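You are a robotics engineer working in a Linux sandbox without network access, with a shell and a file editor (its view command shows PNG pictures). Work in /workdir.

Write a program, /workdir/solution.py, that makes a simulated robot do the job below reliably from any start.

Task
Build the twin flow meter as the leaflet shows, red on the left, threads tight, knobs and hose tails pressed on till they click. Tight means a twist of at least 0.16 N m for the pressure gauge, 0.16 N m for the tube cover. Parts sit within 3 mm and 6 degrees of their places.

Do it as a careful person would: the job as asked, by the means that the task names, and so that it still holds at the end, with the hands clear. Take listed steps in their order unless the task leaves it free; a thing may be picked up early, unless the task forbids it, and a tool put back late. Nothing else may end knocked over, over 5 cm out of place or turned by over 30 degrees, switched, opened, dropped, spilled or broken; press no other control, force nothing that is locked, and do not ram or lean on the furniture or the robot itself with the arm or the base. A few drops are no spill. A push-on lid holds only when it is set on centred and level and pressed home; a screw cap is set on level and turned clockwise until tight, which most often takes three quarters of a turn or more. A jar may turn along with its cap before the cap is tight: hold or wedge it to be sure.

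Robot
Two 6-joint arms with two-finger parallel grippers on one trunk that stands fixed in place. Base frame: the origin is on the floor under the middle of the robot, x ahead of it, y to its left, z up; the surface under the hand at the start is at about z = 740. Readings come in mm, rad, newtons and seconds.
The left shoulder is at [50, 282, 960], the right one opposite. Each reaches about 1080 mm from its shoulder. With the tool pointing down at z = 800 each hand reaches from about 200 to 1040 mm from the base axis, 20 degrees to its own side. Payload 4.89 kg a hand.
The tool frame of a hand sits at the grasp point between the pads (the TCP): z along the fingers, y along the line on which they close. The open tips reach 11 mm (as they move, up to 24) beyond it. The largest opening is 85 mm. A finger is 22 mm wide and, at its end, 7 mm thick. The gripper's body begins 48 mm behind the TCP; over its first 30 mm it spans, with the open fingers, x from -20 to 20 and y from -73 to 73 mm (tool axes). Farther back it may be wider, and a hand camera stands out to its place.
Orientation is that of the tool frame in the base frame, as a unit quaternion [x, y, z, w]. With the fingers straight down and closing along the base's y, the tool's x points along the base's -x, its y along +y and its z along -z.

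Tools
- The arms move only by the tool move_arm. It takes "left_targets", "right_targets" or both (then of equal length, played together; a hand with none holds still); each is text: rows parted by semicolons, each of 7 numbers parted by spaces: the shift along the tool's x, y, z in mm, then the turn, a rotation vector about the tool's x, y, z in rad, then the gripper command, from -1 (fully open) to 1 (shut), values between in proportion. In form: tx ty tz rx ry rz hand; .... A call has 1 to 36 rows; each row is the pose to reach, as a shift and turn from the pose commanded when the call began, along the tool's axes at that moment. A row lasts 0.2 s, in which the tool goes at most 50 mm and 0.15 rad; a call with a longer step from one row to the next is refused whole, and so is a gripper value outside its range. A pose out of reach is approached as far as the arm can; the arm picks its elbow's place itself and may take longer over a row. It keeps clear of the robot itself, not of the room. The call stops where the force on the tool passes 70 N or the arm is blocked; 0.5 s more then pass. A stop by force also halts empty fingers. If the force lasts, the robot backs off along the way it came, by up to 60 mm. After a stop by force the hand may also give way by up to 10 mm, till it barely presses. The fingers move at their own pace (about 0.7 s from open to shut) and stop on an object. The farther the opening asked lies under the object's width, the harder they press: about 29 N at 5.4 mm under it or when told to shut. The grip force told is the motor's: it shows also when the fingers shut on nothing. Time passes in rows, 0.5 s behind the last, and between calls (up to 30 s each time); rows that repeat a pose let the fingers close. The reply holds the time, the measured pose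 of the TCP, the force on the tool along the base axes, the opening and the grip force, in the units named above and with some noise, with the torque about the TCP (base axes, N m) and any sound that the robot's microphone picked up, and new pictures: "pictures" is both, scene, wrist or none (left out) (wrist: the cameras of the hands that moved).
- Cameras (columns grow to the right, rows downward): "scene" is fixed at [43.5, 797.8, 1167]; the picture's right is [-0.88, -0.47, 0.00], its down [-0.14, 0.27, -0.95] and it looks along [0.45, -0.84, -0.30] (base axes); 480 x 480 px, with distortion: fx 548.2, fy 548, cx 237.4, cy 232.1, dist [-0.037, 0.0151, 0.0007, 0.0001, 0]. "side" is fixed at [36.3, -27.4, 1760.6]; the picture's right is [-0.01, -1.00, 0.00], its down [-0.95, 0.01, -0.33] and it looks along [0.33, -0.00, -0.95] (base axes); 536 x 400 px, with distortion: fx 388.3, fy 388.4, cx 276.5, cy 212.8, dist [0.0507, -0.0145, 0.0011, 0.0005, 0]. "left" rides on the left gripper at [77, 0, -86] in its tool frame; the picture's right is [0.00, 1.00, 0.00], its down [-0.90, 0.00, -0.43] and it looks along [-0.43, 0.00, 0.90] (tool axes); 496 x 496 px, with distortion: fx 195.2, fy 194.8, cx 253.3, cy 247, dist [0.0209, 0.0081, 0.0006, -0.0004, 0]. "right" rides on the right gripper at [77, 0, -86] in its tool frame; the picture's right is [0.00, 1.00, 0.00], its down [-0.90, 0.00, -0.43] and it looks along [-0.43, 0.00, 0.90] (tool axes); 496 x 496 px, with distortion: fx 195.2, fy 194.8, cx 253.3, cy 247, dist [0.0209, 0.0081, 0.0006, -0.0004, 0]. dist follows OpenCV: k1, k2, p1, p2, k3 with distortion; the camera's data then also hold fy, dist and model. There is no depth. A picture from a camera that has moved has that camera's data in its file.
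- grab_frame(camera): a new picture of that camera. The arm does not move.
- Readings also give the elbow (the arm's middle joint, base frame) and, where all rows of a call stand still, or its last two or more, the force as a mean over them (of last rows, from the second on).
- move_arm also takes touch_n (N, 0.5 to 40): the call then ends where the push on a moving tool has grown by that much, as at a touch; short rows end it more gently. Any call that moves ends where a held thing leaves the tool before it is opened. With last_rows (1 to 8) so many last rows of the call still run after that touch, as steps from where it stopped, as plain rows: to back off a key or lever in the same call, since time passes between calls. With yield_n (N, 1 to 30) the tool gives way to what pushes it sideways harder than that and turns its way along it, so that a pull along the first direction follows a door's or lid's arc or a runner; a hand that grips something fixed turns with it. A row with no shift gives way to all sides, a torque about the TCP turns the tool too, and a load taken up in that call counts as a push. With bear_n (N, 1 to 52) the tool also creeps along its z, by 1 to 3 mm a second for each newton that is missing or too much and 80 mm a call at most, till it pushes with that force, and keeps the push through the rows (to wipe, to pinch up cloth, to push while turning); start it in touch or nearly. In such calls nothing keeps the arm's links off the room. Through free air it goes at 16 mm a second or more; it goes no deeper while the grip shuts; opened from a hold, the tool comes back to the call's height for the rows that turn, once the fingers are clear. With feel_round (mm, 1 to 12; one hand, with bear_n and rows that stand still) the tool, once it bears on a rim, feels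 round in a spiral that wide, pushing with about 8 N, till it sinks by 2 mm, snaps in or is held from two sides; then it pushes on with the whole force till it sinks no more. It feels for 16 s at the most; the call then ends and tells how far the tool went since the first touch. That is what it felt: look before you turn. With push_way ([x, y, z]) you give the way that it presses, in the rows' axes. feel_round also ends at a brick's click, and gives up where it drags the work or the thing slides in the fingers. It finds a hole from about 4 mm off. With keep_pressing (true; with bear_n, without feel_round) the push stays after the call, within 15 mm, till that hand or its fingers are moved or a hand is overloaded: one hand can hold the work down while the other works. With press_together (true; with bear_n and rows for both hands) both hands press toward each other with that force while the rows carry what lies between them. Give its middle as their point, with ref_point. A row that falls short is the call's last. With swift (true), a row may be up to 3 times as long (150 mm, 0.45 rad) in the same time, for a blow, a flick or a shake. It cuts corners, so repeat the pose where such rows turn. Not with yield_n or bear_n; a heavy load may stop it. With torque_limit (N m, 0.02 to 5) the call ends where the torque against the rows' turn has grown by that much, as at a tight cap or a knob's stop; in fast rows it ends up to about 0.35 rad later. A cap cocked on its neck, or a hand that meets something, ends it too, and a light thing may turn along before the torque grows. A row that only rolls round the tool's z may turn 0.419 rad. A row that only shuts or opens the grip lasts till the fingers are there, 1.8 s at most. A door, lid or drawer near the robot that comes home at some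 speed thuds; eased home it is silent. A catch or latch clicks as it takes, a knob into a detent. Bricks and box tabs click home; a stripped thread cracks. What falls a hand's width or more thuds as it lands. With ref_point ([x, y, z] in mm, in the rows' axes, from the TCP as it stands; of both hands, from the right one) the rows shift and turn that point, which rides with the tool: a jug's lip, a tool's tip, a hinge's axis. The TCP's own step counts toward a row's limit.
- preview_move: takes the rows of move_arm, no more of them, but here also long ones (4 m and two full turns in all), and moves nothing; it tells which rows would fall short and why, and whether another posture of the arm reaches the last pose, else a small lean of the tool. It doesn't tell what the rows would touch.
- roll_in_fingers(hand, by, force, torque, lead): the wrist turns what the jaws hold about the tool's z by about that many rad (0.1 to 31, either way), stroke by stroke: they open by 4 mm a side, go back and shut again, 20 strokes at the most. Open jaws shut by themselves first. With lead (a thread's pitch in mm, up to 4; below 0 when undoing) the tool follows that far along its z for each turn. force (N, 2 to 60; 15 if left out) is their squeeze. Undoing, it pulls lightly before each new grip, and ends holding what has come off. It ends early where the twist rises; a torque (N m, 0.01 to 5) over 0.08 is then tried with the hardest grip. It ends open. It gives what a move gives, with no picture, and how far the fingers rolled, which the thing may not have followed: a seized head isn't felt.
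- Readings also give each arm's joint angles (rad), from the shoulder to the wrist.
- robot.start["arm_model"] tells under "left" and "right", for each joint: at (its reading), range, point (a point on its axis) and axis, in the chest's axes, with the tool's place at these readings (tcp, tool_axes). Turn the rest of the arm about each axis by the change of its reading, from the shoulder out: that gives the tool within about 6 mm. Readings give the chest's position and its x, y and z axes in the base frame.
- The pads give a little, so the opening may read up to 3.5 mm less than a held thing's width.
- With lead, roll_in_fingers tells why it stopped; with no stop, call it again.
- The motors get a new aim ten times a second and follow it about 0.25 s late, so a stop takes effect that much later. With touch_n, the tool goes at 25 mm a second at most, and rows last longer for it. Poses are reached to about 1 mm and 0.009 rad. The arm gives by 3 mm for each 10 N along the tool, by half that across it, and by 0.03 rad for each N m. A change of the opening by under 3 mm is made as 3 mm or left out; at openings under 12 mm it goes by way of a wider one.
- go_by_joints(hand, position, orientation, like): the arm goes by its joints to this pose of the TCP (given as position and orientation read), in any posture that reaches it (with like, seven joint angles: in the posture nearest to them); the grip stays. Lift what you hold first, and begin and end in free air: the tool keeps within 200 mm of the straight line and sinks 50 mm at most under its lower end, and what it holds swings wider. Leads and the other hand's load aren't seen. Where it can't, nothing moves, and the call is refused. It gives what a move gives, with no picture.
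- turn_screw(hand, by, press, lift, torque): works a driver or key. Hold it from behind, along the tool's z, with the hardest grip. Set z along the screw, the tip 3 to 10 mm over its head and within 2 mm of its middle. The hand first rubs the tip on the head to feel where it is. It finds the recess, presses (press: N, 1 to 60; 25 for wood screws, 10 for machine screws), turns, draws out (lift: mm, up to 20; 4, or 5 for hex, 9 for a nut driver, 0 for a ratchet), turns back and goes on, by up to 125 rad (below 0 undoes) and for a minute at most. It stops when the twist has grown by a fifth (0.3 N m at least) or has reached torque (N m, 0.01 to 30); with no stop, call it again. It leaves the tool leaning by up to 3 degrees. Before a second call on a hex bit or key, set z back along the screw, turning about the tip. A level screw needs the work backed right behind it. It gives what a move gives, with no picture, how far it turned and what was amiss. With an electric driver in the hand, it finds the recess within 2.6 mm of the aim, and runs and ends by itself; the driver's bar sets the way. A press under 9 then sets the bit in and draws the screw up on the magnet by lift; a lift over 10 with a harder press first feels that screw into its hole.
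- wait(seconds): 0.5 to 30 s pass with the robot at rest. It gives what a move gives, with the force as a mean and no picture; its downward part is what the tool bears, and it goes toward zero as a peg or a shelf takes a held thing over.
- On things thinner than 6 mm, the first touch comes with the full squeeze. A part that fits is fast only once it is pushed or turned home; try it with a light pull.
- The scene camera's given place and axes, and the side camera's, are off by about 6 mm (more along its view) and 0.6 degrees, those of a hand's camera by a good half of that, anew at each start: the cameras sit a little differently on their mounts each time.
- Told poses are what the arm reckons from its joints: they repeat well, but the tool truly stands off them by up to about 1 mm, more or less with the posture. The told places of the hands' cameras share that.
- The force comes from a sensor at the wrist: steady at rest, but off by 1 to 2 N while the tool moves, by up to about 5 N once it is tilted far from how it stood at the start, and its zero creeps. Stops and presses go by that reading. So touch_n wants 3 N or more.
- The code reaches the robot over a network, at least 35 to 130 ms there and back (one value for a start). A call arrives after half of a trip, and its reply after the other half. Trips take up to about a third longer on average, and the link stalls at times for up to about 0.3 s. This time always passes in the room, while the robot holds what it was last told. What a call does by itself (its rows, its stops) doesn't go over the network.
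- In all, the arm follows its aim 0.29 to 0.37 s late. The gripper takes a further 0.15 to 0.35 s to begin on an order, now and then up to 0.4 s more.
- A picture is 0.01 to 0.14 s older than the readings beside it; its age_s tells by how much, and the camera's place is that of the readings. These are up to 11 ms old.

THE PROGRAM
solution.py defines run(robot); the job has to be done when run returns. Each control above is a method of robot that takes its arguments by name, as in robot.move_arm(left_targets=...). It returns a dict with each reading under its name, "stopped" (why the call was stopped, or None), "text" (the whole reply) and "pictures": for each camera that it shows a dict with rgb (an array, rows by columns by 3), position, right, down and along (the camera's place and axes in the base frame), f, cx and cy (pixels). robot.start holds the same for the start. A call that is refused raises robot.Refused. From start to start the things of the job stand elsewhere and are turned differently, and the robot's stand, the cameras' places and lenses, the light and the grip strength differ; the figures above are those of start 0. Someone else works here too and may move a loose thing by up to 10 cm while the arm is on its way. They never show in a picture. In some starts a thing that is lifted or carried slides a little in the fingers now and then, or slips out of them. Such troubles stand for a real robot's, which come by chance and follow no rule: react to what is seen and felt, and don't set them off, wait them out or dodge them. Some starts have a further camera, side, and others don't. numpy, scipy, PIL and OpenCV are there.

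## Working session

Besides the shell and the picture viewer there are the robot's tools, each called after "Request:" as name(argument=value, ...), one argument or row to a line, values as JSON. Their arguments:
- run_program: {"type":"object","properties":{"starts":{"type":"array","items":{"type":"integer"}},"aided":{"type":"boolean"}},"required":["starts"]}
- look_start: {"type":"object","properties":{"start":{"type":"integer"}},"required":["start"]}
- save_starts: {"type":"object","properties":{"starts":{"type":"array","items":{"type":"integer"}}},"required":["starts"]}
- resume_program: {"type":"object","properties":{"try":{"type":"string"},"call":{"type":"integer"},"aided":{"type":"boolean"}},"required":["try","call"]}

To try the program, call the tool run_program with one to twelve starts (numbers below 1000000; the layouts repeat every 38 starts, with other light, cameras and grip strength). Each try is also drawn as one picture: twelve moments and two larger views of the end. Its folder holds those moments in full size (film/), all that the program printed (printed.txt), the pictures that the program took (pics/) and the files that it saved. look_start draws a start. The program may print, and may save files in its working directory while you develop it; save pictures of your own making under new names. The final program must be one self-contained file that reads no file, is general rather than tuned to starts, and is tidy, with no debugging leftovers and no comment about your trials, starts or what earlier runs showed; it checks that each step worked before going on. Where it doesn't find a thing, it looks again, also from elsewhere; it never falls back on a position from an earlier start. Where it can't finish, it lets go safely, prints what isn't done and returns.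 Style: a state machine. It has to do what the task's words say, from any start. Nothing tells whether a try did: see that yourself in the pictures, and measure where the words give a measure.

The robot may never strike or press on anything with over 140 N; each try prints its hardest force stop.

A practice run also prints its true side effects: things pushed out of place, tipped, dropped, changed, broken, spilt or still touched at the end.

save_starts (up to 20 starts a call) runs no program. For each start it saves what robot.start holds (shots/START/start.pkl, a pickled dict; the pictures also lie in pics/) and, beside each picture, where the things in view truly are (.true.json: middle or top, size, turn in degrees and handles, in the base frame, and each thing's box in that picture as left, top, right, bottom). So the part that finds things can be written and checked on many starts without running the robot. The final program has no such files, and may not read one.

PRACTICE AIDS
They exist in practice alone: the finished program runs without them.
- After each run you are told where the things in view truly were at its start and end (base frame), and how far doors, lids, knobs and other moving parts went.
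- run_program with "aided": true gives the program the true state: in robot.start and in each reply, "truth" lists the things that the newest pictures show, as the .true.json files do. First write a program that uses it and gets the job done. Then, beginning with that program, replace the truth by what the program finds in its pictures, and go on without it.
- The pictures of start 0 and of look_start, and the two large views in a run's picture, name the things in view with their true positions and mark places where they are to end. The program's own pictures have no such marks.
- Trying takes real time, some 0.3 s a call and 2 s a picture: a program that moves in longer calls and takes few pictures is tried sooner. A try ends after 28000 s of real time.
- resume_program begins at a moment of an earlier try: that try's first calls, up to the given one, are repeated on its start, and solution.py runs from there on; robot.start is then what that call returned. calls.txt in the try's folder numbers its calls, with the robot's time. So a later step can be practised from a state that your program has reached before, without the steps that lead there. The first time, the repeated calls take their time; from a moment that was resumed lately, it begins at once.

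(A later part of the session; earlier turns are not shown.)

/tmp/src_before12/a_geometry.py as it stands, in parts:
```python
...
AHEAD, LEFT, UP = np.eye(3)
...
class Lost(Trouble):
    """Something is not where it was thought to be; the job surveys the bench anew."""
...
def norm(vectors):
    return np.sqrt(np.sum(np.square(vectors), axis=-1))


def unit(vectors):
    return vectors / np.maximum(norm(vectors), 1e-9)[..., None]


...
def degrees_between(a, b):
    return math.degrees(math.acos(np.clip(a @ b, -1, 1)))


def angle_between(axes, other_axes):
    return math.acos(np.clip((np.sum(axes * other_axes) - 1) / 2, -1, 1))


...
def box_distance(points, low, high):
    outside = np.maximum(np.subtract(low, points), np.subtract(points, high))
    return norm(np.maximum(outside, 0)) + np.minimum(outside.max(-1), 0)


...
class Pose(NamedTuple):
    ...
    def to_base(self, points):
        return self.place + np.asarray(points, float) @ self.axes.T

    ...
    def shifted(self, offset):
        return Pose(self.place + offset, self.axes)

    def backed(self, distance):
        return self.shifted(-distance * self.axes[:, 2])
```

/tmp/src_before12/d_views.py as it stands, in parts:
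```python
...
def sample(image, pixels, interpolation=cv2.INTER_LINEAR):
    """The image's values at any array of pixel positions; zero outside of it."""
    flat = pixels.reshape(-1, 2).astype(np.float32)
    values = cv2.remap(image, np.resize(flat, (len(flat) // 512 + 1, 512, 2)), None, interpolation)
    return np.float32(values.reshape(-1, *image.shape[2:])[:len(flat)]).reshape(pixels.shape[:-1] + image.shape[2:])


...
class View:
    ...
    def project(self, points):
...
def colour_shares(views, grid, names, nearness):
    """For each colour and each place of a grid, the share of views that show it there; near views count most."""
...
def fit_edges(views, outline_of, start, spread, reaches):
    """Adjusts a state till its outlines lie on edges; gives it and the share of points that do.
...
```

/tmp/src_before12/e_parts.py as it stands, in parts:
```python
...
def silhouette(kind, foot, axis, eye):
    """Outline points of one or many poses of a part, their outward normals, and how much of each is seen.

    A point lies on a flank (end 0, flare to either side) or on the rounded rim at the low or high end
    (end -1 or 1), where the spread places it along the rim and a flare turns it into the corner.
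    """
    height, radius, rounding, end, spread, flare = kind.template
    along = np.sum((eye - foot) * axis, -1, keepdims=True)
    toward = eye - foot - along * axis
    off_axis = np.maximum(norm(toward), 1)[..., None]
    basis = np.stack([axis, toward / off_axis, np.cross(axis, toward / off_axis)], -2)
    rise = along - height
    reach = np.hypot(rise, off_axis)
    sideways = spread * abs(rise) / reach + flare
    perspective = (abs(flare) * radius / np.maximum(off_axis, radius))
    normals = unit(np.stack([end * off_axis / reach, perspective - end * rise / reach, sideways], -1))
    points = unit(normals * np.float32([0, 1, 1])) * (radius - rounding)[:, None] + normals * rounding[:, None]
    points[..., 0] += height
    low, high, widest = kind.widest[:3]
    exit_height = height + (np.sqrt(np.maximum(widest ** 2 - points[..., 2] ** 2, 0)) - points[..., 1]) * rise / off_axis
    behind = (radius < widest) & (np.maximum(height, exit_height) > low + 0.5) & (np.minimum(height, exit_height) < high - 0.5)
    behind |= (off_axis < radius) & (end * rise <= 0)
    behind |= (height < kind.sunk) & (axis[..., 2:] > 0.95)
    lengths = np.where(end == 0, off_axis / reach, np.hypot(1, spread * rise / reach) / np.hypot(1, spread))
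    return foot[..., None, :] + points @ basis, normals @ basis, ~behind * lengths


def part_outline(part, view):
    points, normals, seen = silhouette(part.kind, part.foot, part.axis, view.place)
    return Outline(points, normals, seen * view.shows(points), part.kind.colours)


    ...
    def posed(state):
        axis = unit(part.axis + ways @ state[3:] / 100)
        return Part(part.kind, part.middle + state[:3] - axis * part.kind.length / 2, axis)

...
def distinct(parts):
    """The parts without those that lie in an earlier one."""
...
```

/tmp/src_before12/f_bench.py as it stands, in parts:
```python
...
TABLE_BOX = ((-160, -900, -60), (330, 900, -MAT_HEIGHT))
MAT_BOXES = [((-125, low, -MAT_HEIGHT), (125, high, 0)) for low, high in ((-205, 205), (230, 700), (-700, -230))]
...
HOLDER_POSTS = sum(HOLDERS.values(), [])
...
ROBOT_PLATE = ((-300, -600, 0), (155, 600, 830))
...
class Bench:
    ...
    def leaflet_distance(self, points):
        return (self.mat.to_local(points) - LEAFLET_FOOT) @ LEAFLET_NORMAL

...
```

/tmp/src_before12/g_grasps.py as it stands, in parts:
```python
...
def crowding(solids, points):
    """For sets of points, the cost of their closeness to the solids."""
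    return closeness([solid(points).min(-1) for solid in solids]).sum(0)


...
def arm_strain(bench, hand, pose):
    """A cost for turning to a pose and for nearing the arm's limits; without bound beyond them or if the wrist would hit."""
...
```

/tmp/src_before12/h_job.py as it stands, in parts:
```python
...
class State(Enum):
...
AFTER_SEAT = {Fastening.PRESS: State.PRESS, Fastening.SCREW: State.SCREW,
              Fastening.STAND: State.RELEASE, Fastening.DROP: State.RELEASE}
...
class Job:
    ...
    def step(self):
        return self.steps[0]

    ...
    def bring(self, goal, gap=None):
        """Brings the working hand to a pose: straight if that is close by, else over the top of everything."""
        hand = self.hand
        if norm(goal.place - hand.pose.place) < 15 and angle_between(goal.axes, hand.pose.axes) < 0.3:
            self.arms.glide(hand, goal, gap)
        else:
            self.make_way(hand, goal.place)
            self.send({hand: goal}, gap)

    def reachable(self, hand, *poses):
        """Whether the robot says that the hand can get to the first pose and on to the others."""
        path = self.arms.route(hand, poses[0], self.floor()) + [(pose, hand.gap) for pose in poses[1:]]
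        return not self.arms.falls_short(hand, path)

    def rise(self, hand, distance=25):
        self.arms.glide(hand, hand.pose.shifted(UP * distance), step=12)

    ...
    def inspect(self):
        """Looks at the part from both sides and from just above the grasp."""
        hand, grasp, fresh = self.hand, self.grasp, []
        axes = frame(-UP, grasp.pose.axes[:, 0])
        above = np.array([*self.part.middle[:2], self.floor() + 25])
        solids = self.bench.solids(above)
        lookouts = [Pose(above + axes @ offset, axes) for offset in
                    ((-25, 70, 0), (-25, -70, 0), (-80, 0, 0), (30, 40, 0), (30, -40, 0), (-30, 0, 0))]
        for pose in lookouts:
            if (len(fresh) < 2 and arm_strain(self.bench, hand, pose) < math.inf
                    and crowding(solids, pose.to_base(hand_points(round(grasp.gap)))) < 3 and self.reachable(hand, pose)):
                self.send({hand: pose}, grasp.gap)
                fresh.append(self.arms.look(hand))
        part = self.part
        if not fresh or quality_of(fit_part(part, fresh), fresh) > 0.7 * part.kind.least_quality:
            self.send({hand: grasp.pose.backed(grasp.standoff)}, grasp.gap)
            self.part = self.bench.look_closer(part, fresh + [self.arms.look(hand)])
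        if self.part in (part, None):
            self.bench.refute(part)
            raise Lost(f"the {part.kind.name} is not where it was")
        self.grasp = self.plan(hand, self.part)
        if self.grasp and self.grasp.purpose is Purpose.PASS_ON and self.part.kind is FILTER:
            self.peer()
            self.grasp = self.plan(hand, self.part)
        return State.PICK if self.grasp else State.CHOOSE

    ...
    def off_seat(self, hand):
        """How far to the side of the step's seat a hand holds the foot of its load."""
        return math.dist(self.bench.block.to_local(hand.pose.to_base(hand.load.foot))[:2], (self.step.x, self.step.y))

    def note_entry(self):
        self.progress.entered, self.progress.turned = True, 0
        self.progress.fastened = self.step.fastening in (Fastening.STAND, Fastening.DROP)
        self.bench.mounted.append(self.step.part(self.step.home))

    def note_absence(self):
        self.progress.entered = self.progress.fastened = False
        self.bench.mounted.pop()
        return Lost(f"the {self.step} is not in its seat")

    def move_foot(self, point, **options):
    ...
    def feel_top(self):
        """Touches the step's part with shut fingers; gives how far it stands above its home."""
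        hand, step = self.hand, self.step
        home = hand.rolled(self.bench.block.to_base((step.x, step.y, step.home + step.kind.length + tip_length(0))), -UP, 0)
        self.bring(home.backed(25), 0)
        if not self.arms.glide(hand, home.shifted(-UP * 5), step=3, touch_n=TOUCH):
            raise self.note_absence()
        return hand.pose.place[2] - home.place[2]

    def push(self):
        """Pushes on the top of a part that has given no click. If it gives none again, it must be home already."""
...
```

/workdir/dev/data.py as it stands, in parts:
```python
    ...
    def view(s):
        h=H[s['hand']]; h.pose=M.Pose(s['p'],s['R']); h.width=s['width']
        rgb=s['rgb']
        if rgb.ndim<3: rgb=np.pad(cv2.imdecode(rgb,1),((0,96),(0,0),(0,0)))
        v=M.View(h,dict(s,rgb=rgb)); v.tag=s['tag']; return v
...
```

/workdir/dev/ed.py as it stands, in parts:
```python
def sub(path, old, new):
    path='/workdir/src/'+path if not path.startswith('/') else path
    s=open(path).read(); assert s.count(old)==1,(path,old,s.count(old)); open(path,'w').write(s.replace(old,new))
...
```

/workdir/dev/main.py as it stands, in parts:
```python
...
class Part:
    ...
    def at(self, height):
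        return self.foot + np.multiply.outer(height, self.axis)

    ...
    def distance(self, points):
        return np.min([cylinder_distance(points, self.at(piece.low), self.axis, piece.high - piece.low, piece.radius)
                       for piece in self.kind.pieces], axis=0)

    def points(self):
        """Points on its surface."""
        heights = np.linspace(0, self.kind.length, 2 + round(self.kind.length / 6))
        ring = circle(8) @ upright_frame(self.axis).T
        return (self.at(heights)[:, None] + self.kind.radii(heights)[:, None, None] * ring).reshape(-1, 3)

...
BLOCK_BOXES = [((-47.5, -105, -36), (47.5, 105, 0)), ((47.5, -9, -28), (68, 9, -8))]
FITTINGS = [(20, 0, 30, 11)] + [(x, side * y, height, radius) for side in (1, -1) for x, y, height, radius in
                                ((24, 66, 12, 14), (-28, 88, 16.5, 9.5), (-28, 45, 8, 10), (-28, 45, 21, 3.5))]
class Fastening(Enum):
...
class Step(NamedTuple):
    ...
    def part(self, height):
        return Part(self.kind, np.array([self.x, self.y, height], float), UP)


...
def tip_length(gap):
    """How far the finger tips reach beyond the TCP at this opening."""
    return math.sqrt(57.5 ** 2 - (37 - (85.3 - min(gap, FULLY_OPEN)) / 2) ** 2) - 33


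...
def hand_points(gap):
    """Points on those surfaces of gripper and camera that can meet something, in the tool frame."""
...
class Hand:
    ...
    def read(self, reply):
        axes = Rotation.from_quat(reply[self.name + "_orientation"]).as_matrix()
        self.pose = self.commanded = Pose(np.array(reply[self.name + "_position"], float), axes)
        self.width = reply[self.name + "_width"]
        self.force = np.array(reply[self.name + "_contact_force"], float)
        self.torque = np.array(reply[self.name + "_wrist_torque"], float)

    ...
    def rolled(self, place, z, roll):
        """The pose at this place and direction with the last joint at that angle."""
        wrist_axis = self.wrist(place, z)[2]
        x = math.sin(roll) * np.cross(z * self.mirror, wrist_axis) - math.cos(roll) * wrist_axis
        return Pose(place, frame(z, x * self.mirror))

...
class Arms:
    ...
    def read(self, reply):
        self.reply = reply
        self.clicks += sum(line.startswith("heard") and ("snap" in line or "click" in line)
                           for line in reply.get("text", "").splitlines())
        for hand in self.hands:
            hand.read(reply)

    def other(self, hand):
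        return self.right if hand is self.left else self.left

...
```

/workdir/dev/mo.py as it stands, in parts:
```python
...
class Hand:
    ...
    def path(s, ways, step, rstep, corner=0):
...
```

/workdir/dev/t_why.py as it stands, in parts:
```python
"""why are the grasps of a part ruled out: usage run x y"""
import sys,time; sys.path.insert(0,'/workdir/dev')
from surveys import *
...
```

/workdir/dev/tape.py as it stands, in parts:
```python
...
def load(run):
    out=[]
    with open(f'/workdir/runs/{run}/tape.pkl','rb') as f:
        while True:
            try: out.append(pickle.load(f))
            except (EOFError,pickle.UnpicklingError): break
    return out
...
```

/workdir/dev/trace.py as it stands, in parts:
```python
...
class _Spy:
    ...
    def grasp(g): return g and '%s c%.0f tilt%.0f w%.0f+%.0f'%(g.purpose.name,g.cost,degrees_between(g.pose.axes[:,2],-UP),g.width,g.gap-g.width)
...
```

```bash
cd /workdir; cat src/f_bench.py src/g_grasps.py
```

```text
# --------------------------------------------------------------------------
# The bench
# --------------------------------------------------------------------------

# The bench's frame has its origin in the middle of the blue mat's top, with x away from the robot.
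TABLE_BOX = ((-160, -900, -60), (330, 900, -MAT_HEIGHT))
MAT_BOXES = [((-125, low, -MAT_HEIGHT), (125, high, 0)) for low, high in ((-205, 205), (230, 700), (-700, -230))]
GAP_MIDDLE = 217.5
HOLDERS = {kind: [(x, y, 16, radius) for y in ys] for kind, x, ys, radius in (
    (GAUGE, 85, [0], 9), (TAIL, 20, [143, -143], 8.5), (TUBE, 88, [110, -110], 12.5), (COVER, 80, [175, -175], 13))}
HOLDER_POSTS = sum(HOLDERS.values(), [])
LEAFLET_FOOT, LEAFLET_NORMAL = np.array([135.5, 0, -MAT_HEIGHT]), unit(np.array([-265.0, 0, 153]))
TALLEST_NEIGHBOUR = 105.0
PRINT_HEIGHT = 25.0      # up to which a small mark on a mat can seem to rise
ROBOT_PLATE = ((-300, -600, 0), (155, 600, 830))


def find_mat(views, block):
    """The bench's frame, from the blue mat as the nearest views show it."""
    grid = np.float32(block.place + lattice(np.arange(-250, 350), np.arange(-400, 400), [-BLOCK_HEIGHT])[:, :, 0])
    blue = np.uint8(colour_shares(views, grid, ["blue mat"], 8)["blue mat"] > 0.6)
    contours, _ = cv2.findContours(cv2.morphologyEx(blue, cv2.MORPH_OPEN, np.ones((9, 9))),
                                   cv2.RETR_EXTERNAL, cv2.CHAIN_APPROX_SIMPLE)
    for (column, row), size, degrees in map(cv2.minAreaRect, contours):
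        if norm(np.sort(size) - (249, 409)) < 15:
            return Pose(grid[0, 0] + (row, column, 0), turn(-UP * math.radians((degrees + 45) % 90 - 45)))
    raise Trouble("the blue mat is not to be seen")


class Bench:
    """What stands where: block, mats, holders, the neighbours' things, and the loose and the mounted parts."""

    def __init__(self, block, mat):
        self.block, self.mat = block, mat
        self.loose, self.mounted, self.last_seen, self.refuted, self.first_views = [], [], [], [], []
        self.cells = mat.to_base(lattice(np.arange(-123, 124, 3), np.arange(-468, 469, 3), [0])[:, :, 0])
        self.clutter = np.zeros(self.cells.shape[:2], np.float32)

    def parts(self):
        return self.loose + [part.carried_to(self.block) for part in self.mounted]

    def without(self, part):
        bench = copy.copy(self)
        bench.loose = [other for other in self.loose if other is not part]
        return bench

    def refute(self, part):
        self.loose.remove(part)
        self.refuted.append(part)

    def transit_floor(self):
        """The height above which hands and loads pass over everything."""
        return 20 + max([self.mat.place[2] + TALLEST_NEIGHBOUR] + [part.extent()[1] for part in self.parts()])

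    def support(self, points):
        """The height of the table, mat or block under each point."""
        heights = self.mat.place[2] - MAT_HEIGHT
        for pose, boxes in ((self.mat, MAT_BOXES), (self.block, BLOCK_BOXES[:1])):
            local = pose.to_local(points)[..., :2]
            for low, high in boxes:
                heights = np.where(np.all((local > low[:2]) & (local < high[:2]), -1), pose.place[2] + high[2], heights)
        return heights

    def floor_range(self, spot, kind):
        """The heights between which the lowest point of a part at this spot can lie."""
        offsets = np.linspace(-1, 1, 7) * (kind.length / 2 + 3)
        heights = self.support(spot + lattice(offsets, offsets, [0]))
        heights = heights[heights <= max(spot[2], heights.min())]
        return heights.min() - 1, heights.max() + 5

    def leaflet_distance(self, points):
        return (self.mat.to_local(points) - LEAFLET_FOOT) @ LEAFLET_NORMAL

    def headroom(self, points, beyond=0):
        """Distance to the space in which things can stand on the mats, beyond so many mm to either side."""
        local = self.mat.to_local(points)
        local[..., 1] = abs(local[..., 1])
        return box_distance(local, (-100, beyond, -MAT_HEIGHT), (330, 700, TALLEST_NEIGHBOUR))

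    def solids(self, near, reach=190):
        """Distance functions of all that comes within reach of a point."""
        def in_frame(pose, distance, *shape):
            return lambda points: distance(pose.to_local(points), *shape)

        pushed_back = -min([0] + [self.leaflet_distance(part.middle) - part.kind.radius for part in self.loose])
        solids = [lambda points: box_distance(points, *ROBOT_PLATE), lambda points: self.leaflet_distance(points) + pushed_back]
        for pose, boxes, posts in ((self.mat, [TABLE_BOX] + MAT_BOXES, HOLDER_POSTS), (self.block, BLOCK_BOXES, FITTINGS)):
            solids += [in_frame(pose, box_distance, *box) for box in boxes]
            solids += [in_frame(pose, cylinder_distance, np.array([x, y, 0]), UP, height, radius)
                       for x, y, height, radius in posts]
        solids += [part.distance for part in self.parts()]
        return [solid for solid in solids if solid(near) < reach]

    def prongs(self):
        """Points on parts, posts and the block's corners, any of which could poke into a flat side of a hand."""
        rims = [pose.to_base((x, y, height * share) + radius * circle(12)) for share in (0.5, 1)
                for pose, posts in ((self.mat, HOLDER_POSTS), (self.block, FITTINGS)) for x, y, height, radius in posts]
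        xs, ys, zs = zip(*BLOCK_BOXES[0])
        corners = self.block.to_base(lattice(xs, ys, np.linspace(*zs, 7)).reshape(-1, 3))
        return np.vstack([corners, *rims, *(part.points() for part in self.parts())])

    def intrusion(self, points):
        """How deep the points dip, all told, into what seems to stand on the neighbouring mats."""
        local = self.mat.to_local(points)
        heights = sample(self.clutter, ((local - self.mat.to_local(self.cells[0, 0])) / 3)[..., 1::-1])
        return np.sum(np.clip(heights - np.maximum(local[..., 2], 0), 0, 15))

    def bare_pixels(self, view):
        """Where a view shows the smooth, plain colour of a neighbouring mat."""
        image = np.log(cv2.GaussianBlur(np.float32(view.image), (0, 0), 1.0) + 15)
        tint = image - image.mean(2, keepdims=True)
        cells = self.cells[::3, ::3]
        pixels = view.project(cells[view.shows(cells)])
        plain = np.zeros(image.shape[:2], bool)
        for name in MATS if len(pixels) else ():
            examples = sample(tint, pixels)[view.colour(name, pixels) > 0.3]
            if len(examples) > 10:
                plain |= norm(tint - np.median(examples, 0)) < 0.13
        smooth = norm(cv2.morphologyEx(image, cv2.MORPH_GRADIENT, np.ones((3, 3)))) < 0.14
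        return np.float32(plain & smooth & (view.image.max(2) > 45))

    def map_clutter(self, views):
        """Estimates heights on the neighbouring mats: a place is free if bare mat is seen through it."""
        beside = abs(self.mat.to_local(self.cells)[..., 1]) > 233
        levels = np.arange(2, TALLEST_NEIGHBOUR, 4)
        grid = np.float32(self.cells[beside][:, None] + np.outer(levels, UP))
        free, weight, count = np.zeros((3, *grid.shape[:2]))
        for view in views:
            eye, pixels = np.float32(view.place), view.project(grid)
            behind = self.mat.to_local(eye + (grid - eye) * (eye[2] - self.mat.place[2]) / (eye - grid)[..., 2:])
            on_mat = (abs(behind[..., 0]) < 122) & (abs(abs(behind[..., 1]) - GAP_MIDDLE) > 16)
            seen = on_mat * sample(view.unhidden, pixels, cv2.INTER_NEAREST) / norm(grid - eye) ** 2
            free += seen * sample(self.bare_pixels(view), pixels)
            weight += seen
            count += seen > 0
        gain = np.cumsum((0.45 * np.exp(-levels / 60) - free / (weight + 1e-12)) * np.minimum(count / 3, 1) - 0.03, 1)
        heights = np.zeros_like(self.clutter)
        heights[beside] = (levels[gain.argmax(1)] + 2) * (gain.max(1) > 0.3)
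        heights = np.where(heights > PRINT_HEIGHT, heights, cv2.morphologyEx(heights, cv2.MORPH_OPEN, np.ones((3, 3))))
        for part in self.loose:
            heights[np.min([part.distance(self.cells + UP * level) for level in (0, 10, 20)], 0) < 9] = 0
        heights = cv2.morphologyEx(heights, cv2.MORPH_CLOSE, np.ones((5, 5)))
        self.clutter = cv2.GaussianBlur(cv2.dilate(heights, np.ones((5, 5))), (0, 0), 1.0)

    def settled(self, part, views):
        """A part that all but stands or lies on something flat is taken to do just that, if the pictures allow."""
        kind, level = part.kind, self.support(part.at(np.linspace(0.2, 0.8, 3) * part.kind.length))
        if standing := abs(part.lean - 90) > 73:
            axis = UP * np.sign(part.axis[2])
        elif abs(part.lean - 90) < 28 and np.ptp(level) == 0:
            axis = unit(part.axis * [1, 1, 0])
        else:
            return part
        flat = Part(kind, part.middle - axis * kind.length / 2, axis)
        floors = self.support(flat.points() * 0.7 + flat.middle * 0.3)
        drops = np.array([floors.min(), floors.max()]) + self.holder_lift(flat) - flat.extent()[0]
        flat.foot = flat.foot + UP * drops[abs(drops).argmin()]
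        flat = fit_part(flat, views, (3, 3, 0.05), (0.05, 0.05 if standing else 15))
        close = norm(flat.middle - part.middle) < 4 and norm(flat.axis - part.axis) * kind.length < 8
        return flat if close or flat.quality > part.quality - 0.1 else part

    def in_holder(self, part):
        place = self.mat.to_local(part.foot)[:2]
        return part.lean < 8 and any(math.dist(place, holder[:2]) < 6 for holder in HOLDERS.get(part.kind, ()))

    def holder_lift(self, part):
        return {GAUGE: 4, TAIL: 2}.get(part.kind, 0) * self.in_holder(part)

    def taken(self, point):
        """Whether the point lies in the block or in a part that is known."""
        return block_distance(self.block, point) < 2 or any(part.distance(point) < 1 for part in self.parts())

    def is_new(self, part):
        """Whether the first survey showed nothing like it there, so that it is no fitting or print."""
        near = nearest_views(self.first_views, part.middle, 6)
        return len(near) > 1 and fit_part(part, near).quality < 0.6 * part.quality

    def credit(self, part):
        """By how much a sighting passes.

        Parts are often in their holders or where they were last seen, and seldom far off. Only one that
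        has fallen comes to lie on the block or against the leaflet.
        """
        x, y, _ = self.mat.to_local(part.middle)
        if not -165 < x < 142 or self.taken(part.middle):
            return -1
        known, doubts = (sum(other.kind is part.kind and norm(other.middle - part.middle) < 10 for other in others)
                         for others in (self.last_seen, self.refuted))
        oddness = (x > 126 or part.extent()[0] > self.block.place[2] - 25) + 0.0012 * max(abs(y) - 215, 0)
        if oddness and self.is_new(part):
            oddness = 0.05
        return part.quality - part.kind.least_quality + 0.15 * (self.in_holder(part) or known) - 0.1 * doubts - oddness

    def sightings(self, kind, spots, views, count):
        """The best parts of a kind at these spots, none twice; it looks on while one is in doubt."""
        credits, kept = {}, []
        for index, spot in enumerate(spots):
            if index > 14 and sum(credits[part] > 0.17 for part in kept) >= count:
                break
            near = nearest_views(views, spot, 6)
            if len(near) < 2 or self.taken(spot):
                continue
            part = search_pose(kind, spot, near, self.floor_range(spot, kind))
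            if part.quality > 0.8 * kind.least_quality:
                part = fit_part(part, near)
                credits[part] = self.credit(part)
                kept = distinct(sorted((part for part in kept + [part] if credits[part] > 0), key=credits.get, reverse=True))
        return kept[:count]

    def find_parts(self, views, wanted):
        """Looks for a part of each wanted kind, the large ones first."""
        grid = self.mat.to_base(lattice(np.arange(-168, 142, 3), np.arange(-399, 400, 3), np.arange(-7, 60, 3)))
        shares = colour_shares(views, grid, {piece.colour for kind in wanted for piece in (kind.marker, kind.widest)}, 4)
        rise = grid[..., 2] - self.support(grid)
        self.last_seen, self.loose = self.loose, []
        for kind in sorted(dict.fromkeys(wanted), key=lambda kind: -kind.radius):
            likely = [self.mat.to_base((x, y, kind.marker_height + 1)) for x, y, _, _ in HOLDERS.get(kind, ())]
            likely += [part.at(kind.marker_height) for part in self.last_seen if part.kind is kind]
            allowed = (rise > 1) & (rise < kind.marker_height + kind.radius + 15)
            spots = [itertools.islice(blobs(grid, shares[piece.colour], piece.radius, allowed), 150)
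                     for piece in dict.fromkeys((kind.marker, kind.widest))]
            self.loose += [self.refined(part, nearest_views(views, part.middle, 6), views)
                           for part in self.sightings(kind, itertools.chain(likely, *spots), views, wanted.count(kind))]
        self.first_views = self.first_views or views

    def refined(self, part, views, seen_in):
        part = right_way_up(self.settled(part, views), views)
        part.seen_in = seen_in
        return part

    def hides(self, part, view):
        """Whether the block or another part stands between a part and the camera."""
        ray = np.linspace(part.middle, view.place, 50)[3:]
        gaps = [other.distance(ray) for other in self.parts() if other is not part]
        return np.min(gaps + [block_distance(self.block, ray)]) < 4

    def look_closer(self, part, fresh):
        """Puts a better fit in place of a loose part, from fresh views of one hand and its earlier ones.

        Gives None if the fresh views do not bear the part out.
        """
        kind = part.kind
        earlier = [view for view in part.seen_in if view.hand is fresh[0].hand and not self.hides(part, view)]
        fresh = [view for view in fresh if not self.hides(part, view)] or fresh
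        views = fresh + nearest_views(earlier, part.middle, 3)
        rival = search_pose(kind, part.at(kind.marker_height), views, self.floor_range(part.middle, kind))
        own, rival = (self.refined(fit_part(guess, views), views, part.seen_in) for guess in (part, rival))
        best = rival if rival.quality > own.quality + 0.06 else own
        if min(quality_of(best, fresh) / 0.8, quality_of(best, fresh[-1:]) / 0.4) < kind.least_quality:
            return None
        self.loose[self.loose.index(part)] = best
        return best
# --------------------------------------------------------------------------
# Choosing grasps and placements
# --------------------------------------------------------------------------

MOST_TILT = 47.0
GRAZE = 1.5
OTHER_ARM_POSTS = np.array([[60.0, 420.0], [50.0, 282.0]])


class Purpose(Enum):
    SEAT = auto()
    PASS_ON = auto()
    MOVE = auto()


class Grasp(NamedTuple):
    cost: float
    pose: Pose
    width: float         # of the part between the pads
    gap: float           # opening on the way in
    standoff: float      # length of the straight way in
    purpose: Purpose
    part: Part = None


def variants(cost, tips, axes, width, standoff, purpose):
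    """One way to hold a part, with the camera to either side and with a wide or a narrow opening."""
    place = tips - axes[:, 2] * tip_length(width)
    return [Grasp(cost + extra + 5 * (purpose is Purpose.PASS_ON and side > 0), Pose(place, axes * [side, side, 1]),
                  width, width + play, standoff, purpose)
            for side in (1, -1) for play, extra in ((10, 0), (6, 4))]


def side_depths(kind):
    """How far the tips may go past the axis of a lying part, each with its cost."""
    deepest = min(kind.radius - 2, kind.radius / 2 + 0.6)
    return [(deepest, 0), (0.65 * deepest, 6)]


def flank_grasps(kind, pitch):
    """Ways to hold a part by its flanks, in its own frame, with the tool at so many degrees to its axis."""
    z = -turn(LEFT * math.radians(pitch)) @ UP
    axes = np.column_stack([np.cross(LEFT, z), LEFT, z])
    balance = kind.marker_height if kind is TAIL else kind.length / 2
    ways = []
    if pitch <= kind.most_lean:
        middle = (kind.end_grip + kind.length) / 2
        ways += [(0.4 * pitch + 1.5 * less + abs(aside),
                  UP * middle + z * (middle - kind.end_grip - less) + axes[:, 0] * aside, Purpose.SEAT)
                 for less in (0, 1.5, 3) for aside in ((0, 4, -4) if kind.radius < 15 else (0,))]
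    if pitch == 90:
        ways += [(15 + 2 * rank + extra, UP * height + z * depth, Purpose.PASS_ON)
                 for rank, height in enumerate(kind.side_grips) for depth, extra in side_depths(kind)]
    if pitch >= 40:
        corner = PAD_HALF_WIDTH * np.sign(90 - pitch) * axes[:, 0]
        ways += [(45 + extra + 30 * (pitch > 135), UP * (balance + shift) - AHEAD * depth - corner, Purpose.MOVE)
                 for shift in np.arange(-4, 4.5) * (1 + kind.length / 20) for depth, extra in side_depths(kind)]
    heights, surface = np.arange(0.5, kind.length), Part(kind, np.zeros(3), UP).points()
    for cost, tips, purpose in ways:
        x, _, beyond = Pose(tips, axes).to_local(np.outer(heights, UP)).T
        radii = kind.radii(heights) * (abs(x) < PAD_HALF_WIDTH) * (beyond < 0)
        touched = heights[radii > max(radii.max() - 2, 0)]
        if len(touched) >= 5:
            if purpose is Purpose.MOVE:
                cost += 0.5 * abs(touched.mean() - balance) + max(10 - len(touched), 0)
            standoff = 22 + min(max((tips - surface) @ z), 2 * kind.radius)
            yield from variants(cost, tips, axes, 2 * radii.max(), standoff, purpose)


def end_grasps(kind):
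    """Ways to hold a short part by its two ends, in its own frame."""
    for aside in (0, 3, -3, 6, -6) if kind.length < 60 else ():
        tips = UP * kind.length / 2 - AHEAD * side_depths(kind)[0][0] + LEFT * aside
        yield from variants(60 + abs(aside), tips, frame(-AHEAD, LEFT), kind.length, 22 + 2 * kind.radius, Purpose.MOVE)


@cache
def local_grasps(kind):
    """All ways to hold a part in its own frame, in groups of one direction of approach."""
    groups = [flank_grasps(kind, pitch) for pitch in (0, 10, 20, 30, 40, 50, 60, 75, 90, 105, 120, 135, 150)]
    return [group for group in map(list, groups + [end_grasps(kind)]) if group]


def gap_grasps(bench, part):
    """Ways to hold a small part that lies in a gap between the mats, with both fingers in that gap."""
    x, y, z = bench.mat.to_local(part.points()).T
    if part.kind.radius < 10 and np.ptp(x) < 60 and z.mean() < 2 and abs(abs(y.mean()) - GAP_MIDDLE) < 10:
        tips = bench.mat.to_base(((x.min() + x.max()) / 2, math.copysign(GAP_MIDDLE, y.mean()), max(z.mean() - 4, -8)))
        for grasp in variants(30, tips, frame(-UP, bench.mat.axes[:, 1]), np.ptp(x), 35, Purpose.MOVE):
            yield grasp._replace(part=part)


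def grasps(part):
    """All ways to hold a part with the tool not too far from upright, in the base frame."""
    senses = [part, part.flipped()] if part.kind.symmetric else [part]
    for sense, degrees in itertools.product(senses, range(0, 360, 15)):
        own = Pose(sense.foot, upright_frame(sense.axis) @ turn(UP * math.radians(degrees)))
        for group in local_grasps(part.kind):
            tilt = degrees_between(own.axes @ group[0].pose.axes[:, 2], -UP)
            for grasp in group if tilt <= MOST_TILT else ():
                yield grasp._replace(cost=grasp.cost + 0.15 * tilt + 0.002 * tilt ** 2, part=sense,
                                     pose=Pose(own.to_base(grasp.pose.place), own.axes @ grasp.pose.axes))


def cheapest_first(costs, surcharge):
    """Yields indices and totals in the order of cost plus surcharge, working out as few surcharges as it can."""
    queue = [(cost, index, False) for index, cost in enumerate(costs) if cost < math.inf]
    heapq.heapify(queue)
    while queue:
        cost, index, final = heapq.heappop(queue)
        if final:
            yield index, cost
        elif (extra := surcharge(index)) < math.inf:
            heapq.heappush(queue, (cost + extra, index, True))


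def closeness(room):
    """A cost that grows as the room shrinks: a graze is a last resort, and a clash is out of the question."""
    room = np.maximum(room, -GRAZE)
    return np.select([room > 0.5, room > -GRAZE], [40 * np.exp(-room / 1.2) + 6 * np.exp(-room / 6), 150], math.inf)


def crowding(solids, points):
    """For sets of points, the cost of their closeness to the solids."""
    return closeness([solid(points).min(-1) for solid in solids]).sum(0)


def poking(prongs, pose, *gaps):
    """The cost of the prongs' closeness to a hand at these openings."""
    return closeness(min(hand_distance(pose, gap, prongs).min() for gap in gaps))


def arm_strain(bench, hand, pose):
    """A cost for turning to a pose and for nearing the arm's limits; without bound beyond them or if the wrist would hit."""
    housings = hand.wrist_points(pose)
    outliers = np.vstack([pose.to_base([(90, 0, -100), (0, 0, -100)]), housings])
    room = norm((outliers * -hand.mirror * [-1, 1, -1])[:, None, :2] - OTHER_ARM_POSTS).min()
    wrist_room = min(bench.headroom(housings).min(), bench.leaflet_distance(housings).min())
    if room < 105 or wrist_room < HOUSING_RADIUS or not hand.reaches(pose):
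        return math.inf
    roll = hand.roll(pose)
    return abs(roll - hand.roll(hand.pose)) + 8 * max(abs(roll) - 2.3, 0) + 0.3 * max(140 - room, 0)


def ranked_grasps(bench, hand, part):
    """Yields the grasps of a part that are free for a hand, the best first, with their full costs."""
    options = [*grasps(part), *gap_grasps(bench, part)]
    solids, prongs = bench.solids(part.middle), bench.without(part).prongs()
    tips = np.array([grasp.pose.to_base(tip_points(round(grasp.gap))) for grasp in options])
    at_tips = crowding(bench.solids(part.middle, 40 + part.kind.length / 2), tips)

    def surcharge(index):
        grasp = options[index]
        strain = max(arm_strain(bench, hand, grasp.pose.backed(distance)) for distance in (0, grasp.standoff))
        if strain == math.inf:
            return strain
        points = grasp.pose.to_base(hand_points(round(grasp.gap)))
        sweep = np.vstack([points - grasp.pose.axes[:, 2] * distance for distance in (0, 3, 15, grasp.standoff)])
        if (room := crowding(solids, sweep)) < math.inf:
            room = max(room, poking(prongs, grasp.pose, grasp.width, grasp.gap))
        return strain + max(room - at_tips[index], 0) + 5 * math.sqrt(bench.intrusion(points))

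    for index, cost in cheapest_first([grasp.cost for grasp in options] + at_tips, surcharge):
        yield options[index]._replace(cost=cost)


def peering_poses(bench, hand, point):
    """Yields free poses that bring the camera close over a point, the closest first."""
    solids, prongs, poses = bench.solids(point), bench.prongs(), []
    for degrees, tilt in itertools.product(range(0, 360, 30), (0.3, 0)):
        axes = downward(degrees) @ turn(-LEFT * tilt)
        place = point - axes @ CAMERA_PLACE
        poses += [Pose(np.array([*place[:2], point[2] + height + tip_length(0)]), axes) for height in (12, 30, 50)]

    def surcharge(index):
        lower = poses[index].shifted(-5 * UP)
        points = lower.to_base(hand_points(0))
        return (arm_strain(bench, hand, lower) + 4 * max(crowding(solids, points), poking(prongs, lower, 0))
                + 50 * bench.intrusion(points + 5 * UP))

    heights = [pose.to_base(CAMERA_PLACE)[2] - point[2] for pose in poses]
    for index, cost in cheapest_first(heights, surcharge):
        if cost < 200:
            yield poses[index]


def placement(load, foot, axes):
    """The tool's pose that brings its load to a foot and to axes; their x is toward where the tool then points."""
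    toward = UP if abs(load.axis[2]) < 0.9 else AHEAD
    tool = axes @ frame(load.axis, toward).T
    return Pose(foot - tool @ load.foot, tool)


def ranked_placements(bench, hand, targets):
    """Yields the tool's poses for targets of cost, foot and axes that are free for a hand, the best first."""
    prongs, gap = bench.prongs(), round(hand.width + 10)

    def surcharge(index):
        pose = placement(hand.load, *targets[index][1:]).shifted(3 * UP)
        strain, points = arm_strain(bench, hand, pose), pose.to_base(hand_points(gap))
        if strain == math.inf or bench.headroom(points, beyond=230).min() < 0:
            return math.inf
        return strain + max(crowding(bench.solids(pose.place), points), poking(prongs, pose, gap))

    for index, _ in cheapest_first([cost for cost, _, _ in targets], surcharge):
        yield placement(hand.load, *targets[index][1:])


def free_spots(bench, hand, origin):
    """Targets for standing or laying the load on the blue mat, or just above it if the fingers reach lower.

    Those cost least that have room around them, a short way from where the load came from and toward the back.
    """
    kind, targets = hand.load.kind, []
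    places = bench.mat.to_base(lattice(np.arange(-100, 101, 10), np.arange(-185, 186, 10), [0]).reshape(-1, 3))
    solids = [solid for solid in bench.solids(bench.mat.place, 400) if solid(places + UP * 3).max() > 25]
    for degrees, lying in itertools.product(range(0, 360, 30), (False, True)):
        axes = frame(heading(degrees), -UP) if lying else frame(UP, heading(degrees))
        foot = lying * (UP * kind.radius - axes[:, 2] * kind.length / 2)
        pose = placement(hand.load, foot, axes)
        if degrees_between(pose.axes[:, 2], -UP) < MOST_TILT + 15:
            fall = max(-pose.to_base(hand_points(round(hand.width)))[:, 2].min(), 0)
            feet = places + foot + UP * fall
            spine = feet[:, None] + np.outer(np.linspace(3, kind.length - 3, 5), axes[:, 2])
            room = np.min([solid(spine).min(1) for solid in solids], axis=0) - kind.radius
            margin = (np.array([125, 205]) - abs(bench.mat.to_local(spine)[..., :2])).min((1, 2))
            costs = (1.5 * np.maximum(35 - room, 0) + 1.5 * np.maximum(35 - margin, 0) + 25 * lying + 10 * fall
                     + np.interp(norm(places - origin), (0, 110, 400), (22, 0, 25))
                     + 0.2 * np.maximum(-20 - bench.mat.to_local(places)[:, 0], 0))
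            targets += [(cost, foot, axes) for cost, foot in zip(costs[room > 5], feet[room > 5])]
    return targets
```

```bash
cd /workdir; cp -r src /tmp/src_before12; awk 'length>120{print FILENAME":"FNR": "length": "$0}' src/*.py; python3 -m pyflakes dev/main.py 2>&1 | head; python3 -m pycodestyle --max-line-length=120 dev/main.py 2>&1 | head -5; cat dev/build.sh dev/try.sh dev/ed.py; sed -n 345,360p src/h_job.py
```

```text
src/d_views.py:111: 123:         weight = sample(view.unhidden, pixels, cv2.INTER_NEAREST) * (200 / norm(grid - np.float32(view.place))) ** nearness
src/d_views.py:129: 124:     along = unit(view.project(outline.points + 0.1 * unit(np.cross(outline.normals, outline.points - view.place))) - pixels)
src/e_parts.py:29: 121:     exit_height = height + (np.sqrt(np.maximum(widest ** 2 - points[..., 2] ** 2, 0)) - points[..., 1]) * rise / off_axis
src/e_parts.py:30: 127:     behind = (radius < widest) & (np.maximum(height, exit_height) > low + 0.5) & (np.minimum(height, exit_height) < high - 0.5)
src/e_parts.py:118: 124:     state, _ = fit_edges(views, lambda state, view: part_outline(posed(state), view), np.zeros(5), (*shift, *tilt), reaches)
src/e_parts.py:175: 123:         if all(other.distance(part.at(part.kind.marker_height)) > 1 and other.distance(part.middle) > 1 for other in kept):
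src/f_bench.py:86: 128:         solids = [lambda points: box_distance(points, *ROBOT_PLATE), lambda points: self.leaflet_distance(points) + pushed_back]
src/f_bench.py:87: 123:         for pose, boxes, posts in ((self.mat, [TABLE_BOX] + MAT_BOXES, HOLDER_POSTS), (self.block, BLOCK_BOXES, FITTINGS)):
src/f_bench.py:207: 125:                 kept = distinct(sorted((part for part in kept + [part] if credits[part] > 0), key=credits.get, reverse=True))
src/f_bench.py:213: 121:         shares = colour_shares(views, grid, {piece.colour for kind in wanted for piece in (kind.marker, kind.widest)}, 4)
src/g_grasps.py:134: 125:     """A cost for turning to a pose and for nearing the arm's limits; without bound beyond them or if the wrist would hit."""
src/h_job.py:300: 122:                     and crowding(solids, pose.to_base(hand_points(round(grasp.gap)))) < 3 and self.reachable(hand, pose)):
src/h_job.py:409: 123:             if any(norm(pose.place - other.place) < 80 and angle_between(pose.axes, other.axes) < 0.2 for other in barred):
src/h_job.py:501: 125:         if step.fastening is Fastening.SCREW and (self.off_seat(hand) > 2 or degrees_between(hand.pose.axes[:, 2], -UP) > 3):
src/h_job.py:515: 124:         home = hand.rolled(self.bench.block.to_base((step.x, step.y, step.home + step.kind.length + tip_length(0))), -UP, 0)
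src/h_job.py:633: 125:                 if hand.load and hand.load.kind is self.step.kind and not self.progress.entered and self.off_seat(hand) < 40:
python3.13: No module named pyflakes
python3.13: No module named pycodestyle
#!/bin/bash
cd /workdir && cat src/[a-z]_*.py > dev/main.py && python3 -c "import ast;ast.parse(open('dev/main.py').read())"
#!/bin/bash
# solution.py = program + tracer (+ optional extra file)
cd /workdir && bash dev/build.sh && cat dev/main.py dev/trace.py $1 > solution.py && python3 -c "import solution" && wc -l dev/main.py
def sub(path, old, new):
    path='/workdir/src/'+path if not path.startswith('/') else path
    s=open(path).read(); assert s.count(old)==1,(path,old,s.count(old)); open(path,'w').write(s.replace(old,new))
def between(path, a, b, new):
    "replace from a up to (not including) b; b None = to the end"
    path='/workdir/src/'+path if not path.startswith('/') else path
    s=open(path).read(); assert s.count(a)==1,(path,a,s.count(a)); i=s.index(a); j=s.index(b,i+1) if b else len(s)
    open(path,'w').write(s[:i]+new+s[j:])
    def reach_in(self, grasp):
        """Brings the open fingers round the part; if they catch on an edge near the end, it tries to either side."""
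        hand, solids, standoff = self.hand, self.bench.solids(grasp.pose.place), grasp.standoff
        beside = [grasp.pose.shifted(aside * grasp.pose.axes[:, 0]) for aside in (1.5, -1.5)]
        beside.sort(key=lambda pose: crowding(solids, pose.to_base(hand_points(round(grasp.gap)))))
        for pose in [grasp.pose] + beside:
            self.bring(pose.backed(standoff), grasp.gap)
            self.arms.glide(hand, pose, step=5, touch_n=TOUCH)
            short = norm(hand.pose.place - pose.place)
            if short < 2.5:
                return
            if short > 12 or grasp.purpose is not Purpose.MOVE:
                break
            standoff = short + 6
        raise Trouble("the fingers met something on the way in")
```

```bash
cd /workdir; cat > /tmp/tidy.py <<'E'
import sys; sys.path.insert(0,'/workdir/dev')
from ed import *
sub('d_views.py','''        weight = sample(view.unhidden, pixels, cv2.INTER_NEAREST) * (200 / norm(grid - np.float32(view.place))) ** nearness
''','''        distances = norm(grid - np.float32(view.place))
        weight = sample(view.unhidden, pixels, cv2.INTER_NEAREST) * (200 / distances) ** nearness
''')
sub('d_views.py','''    along = unit(view.project(outline.points + 0.1 * unit(np.cross(outline.normals, outline.points - view.place))) - pixels)
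''','''    tangents = unit(np.cross(outline.normals, outline.points - view.place))
    along = unit(view.project(outline.points + 0.1 * tangents) - pixels)
''')
sub('e_parts.py','''    perspective = (abs(flare) * radius / np.maximum(off_axis, radius))
''','''    perspective = abs(flare) * radius / np.maximum(off_axis, radius)
''')
sub('e_parts.py','''    exit_height = height + (np.sqrt(np.maximum(widest ** 2 - points[..., 2] ** 2, 0)) - points[..., 1]) * rise / off_axis
    behind = (radius < widest) & (np.maximum(height, exit_height) > low + 0.5) & (np.minimum(height, exit_height) < high - 0.5)
''','''    depth = np.sqrt(np.maximum(widest ** 2 - points[..., 2] ** 2, 0)) - points[..., 1]
    exit_height = height + depth * rise / off_axis
    behind = (np.maximum(height, exit_height) > low + 0.5) & (np.minimum(height, exit_height) < high - 0.5)
    behind &= radius < widest
''')
sub('e_parts.py','''    state, _ = fit_edges(views, lambda state, view: part_outline(posed(state), view), np.zeros(5), (*shift, *tilt), reaches)
    fitted = posed(state)
''','''    fit = fit_edges(views, lambda state, view: part_outline(posed(state), view), np.zeros(5), (*shift, *tilt), reaches)
    fitted = posed(fit.state)
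''')
sub('e_parts.py','''        if all(other.distance(part.at(part.kind.marker_height)) > 1 and other.distance(part.middle) > 1 for other in kept):
''','''        points = part.at([part.kind.marker_height, part.kind.length / 2])
        if all(other.distance(points).min() > 1 for other in kept):
''')
sub('f_bench.py','''        solids = [lambda points: box_distance(points, *ROBOT_PLATE), lambda points: self.leaflet_distance(points) + pushed_back]
        for pose, boxes, posts in ((self.mat, [TABLE_BOX] + MAT_BOXES, HOLDER_POSTS), (self.block, BLOCK_BOXES, FITTINGS)):
''','''        solids = [lambda points: box_distance(points, *ROBOT_PLATE),
                  lambda points: self.leaflet_distance(points) + pushed_back]
        for pose, boxes, posts in ((self.mat, [TABLE_BOX] + MAT_BOXES, HOLDER_POSTS),
                                   (self.block, BLOCK_BOXES, FITTINGS)):
''')
sub('f_bench.py','''                kept = distinct(sorted((part for part in kept + [part] if credits[part] > 0), key=credits.get, reverse=True))
''','''                if credits[part] > 0:
                    kept = distinct(sorted(kept + [part], key=credits.get, reverse=True))
''')
sub('f_bench.py','''        shares = colour_shares(views, grid, {piece.colour for kind in wanted for piece in (kind.marker, kind.widest)}, 4)
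''','''        colours = {piece.colour for kind in wanted for piece in (kind.marker, kind.widest)}
        shares = colour_shares(views, grid, colours, 4)
''')
sub('f_bench.py','''        self.loose[self.loose.index(part)] = best
        return best
''','''        self.loose[self.loose.index(part)] = best
        return best


''')
sub('g_grasps.py','''    """A cost for turning to a pose and for nearing the arm's limits; without bound beyond them or if the wrist would hit."""
''','''    """A cost for turning to a pose and for nearing the arm's limits; endless beyond them or if the wrist would hit."""
''')
sub('h_job.py','''            if (len(fresh) < 2 and arm_strain(self.bench, hand, pose) < math.inf
                    and crowding(solids, pose.to_base(hand_points(round(grasp.gap)))) < 3 and self.reachable(hand, pose)):
''','''            free = crowding(solids, pose.to_base(hand_points(round(grasp.gap)))) < 3
            if len(fresh) < 2 and free and arm_strain(self.bench, hand, pose) < math.inf and self.reachable(hand, pose):
''')
sub('h_job.py','''            if any(norm(pose.place - other.place) < 80 and angle_between(pose.axes, other.axes) < 0.2 for other in barred):
''','''            if any(pose.is_near(other, 80, 0.2) for other in barred):
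''')
sub('h_job.py','''        if norm(goal.place - hand.pose.place) < 15 and angle_between(goal.axes, hand.pose.axes) < 0.3:
''','''        if goal.is_near(hand.pose, 15, 0.3):
''')
sub('a_geometry.py','''        return self.shifted(-distance * self.axes[:, 2])
''','''        return self.shifted(-distance * self.axes[:, 2])

    def is_near(self, other, distance, angle):
        return norm(self.place - other.place) < distance and angle_between(self.axes, other.axes) < angle
''')
sub('h_job.py','''        if step.fastening is Fastening.SCREW and (self.off_seat(hand) > 2 or degrees_between(hand.pose.axes[:, 2], -UP) > 3):
            return State.RELEASE
        return AFTER_SEAT[step.fastening]
''','''        askew = self.off_seat(hand) > 2 or degrees_between(hand.pose.axes[:, 2], -UP) > 3
        return State.RELEASE if askew and step.fastening is Fastening.SCREW else AFTER_SEAT[step.fastening]
''')
sub('h_job.py','''        home = hand.rolled(self.bench.block.to_base((step.x, step.y, step.home + step.kind.length + tip_length(0))), -UP, 0)
''','''        top = self.bench.block.to_base((step.x, step.y, step.home + step.kind.length))
        home = hand.rolled(top + UP * tip_length(0), -UP, 0)
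''')
sub('h_job.py','''                if hand.load and hand.load.kind is self.step.kind and not self.progress.entered and self.off_seat(hand) < 40:
                    self.note_entry()
''','''                dropped = hand.load and hand.load.kind is self.step.kind and not self.progress.entered
                if dropped and self.off_seat(hand) < 40:
                    self.note_entry()
''')
sub('h_job.py','''        self.bench.mounted.pop()
        return Lost(f"the {self.step} is not in its seat")
''','''        self.bench.mounted.pop()
''')
sub('h_job.py','''            raise self.note_absence()
        return hand.pose.place[2] - home.place[2]
''','''            self.note_absence()
            raise Lost(f"the {step} is not felt in its seat")
        return hand.pose.place[2] - home.place[2]
''')
sub('h_job.py','''                raise self.note_absence()
            self.rise(self.hand)
''','''                self.note_absence()
                raise Lost(f"the {step} is not in its seat")
            self.rise(self.hand)
''')
E
python3 /tmp/tidy.py && bash dev/try.sh; awk 'length>120{print FILENAME":"FNR": "length": "$0}' src/*.py
cat > dev/unused.py <<'E'
import ast,re,collections
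s=open('/workdir/dev/main.py').read(); t=ast.parse(s)
words=collections.Counter(re.findall(r'[A-Za-z_]\w*',s))
names=set()
for n in ast.walk(t):
    if isinstance(n,(ast.FunctionDef,ast.ClassDef)): names.add(n.name)
    if isinstance(n,ast.Name) and isinstance(n.ctx,ast.Store): names.add(n.id)
    if isinstance(n,ast.Attribute) and isinstance(n.ctx,ast.Store): names.add(n.attr)
    if isinstance(n,ast.alias): names.add(n.name)
print('used once:',[n for n in names if words[n]<2])
for f in ast.walk(t):
    if isinstance(f,ast.FunctionDef):
        st={n.id for n in ast.walk(f) if isinstance(n,ast.Name) and isinstance(n.ctx,ast.Store)}|{a.arg for a in f.args.args}
        ld={n.id for n in ast.walk(f) if isinstance(n,ast.Name) and isinstance(n.ctx,ast.Load)}
        if st-ld-{'_','self'}: print(f.name,st-ld-{'_','self'})
print('no docstring:',[f.name for f in ast.walk(t) if isinstance(f,ast.FunctionDef) and not ast.get_docstring(f) and f.end_lineno-f.lineno>7])
E
python3 dev/unused.py; cat runs/02[4589]_*/log.txt | grep -o "heard: [a-z ,]*" | sed 's/ stopped.*//' | sort | uniq -c
```

```text
2156 dev/main.py
used once: ['hand_over', 'regrasp', '__post_init__', 'numpy', 'choose', '__str__', 'release', 'finish', 'find_block', 'inspect', 'give_up']
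no docstring: ['__post_init__', '__init__', 'surcharge', 'run', 'after_trouble', 'find_block', 'survey', 'pick']
    146 heard: snap
      1 heard: thud
```

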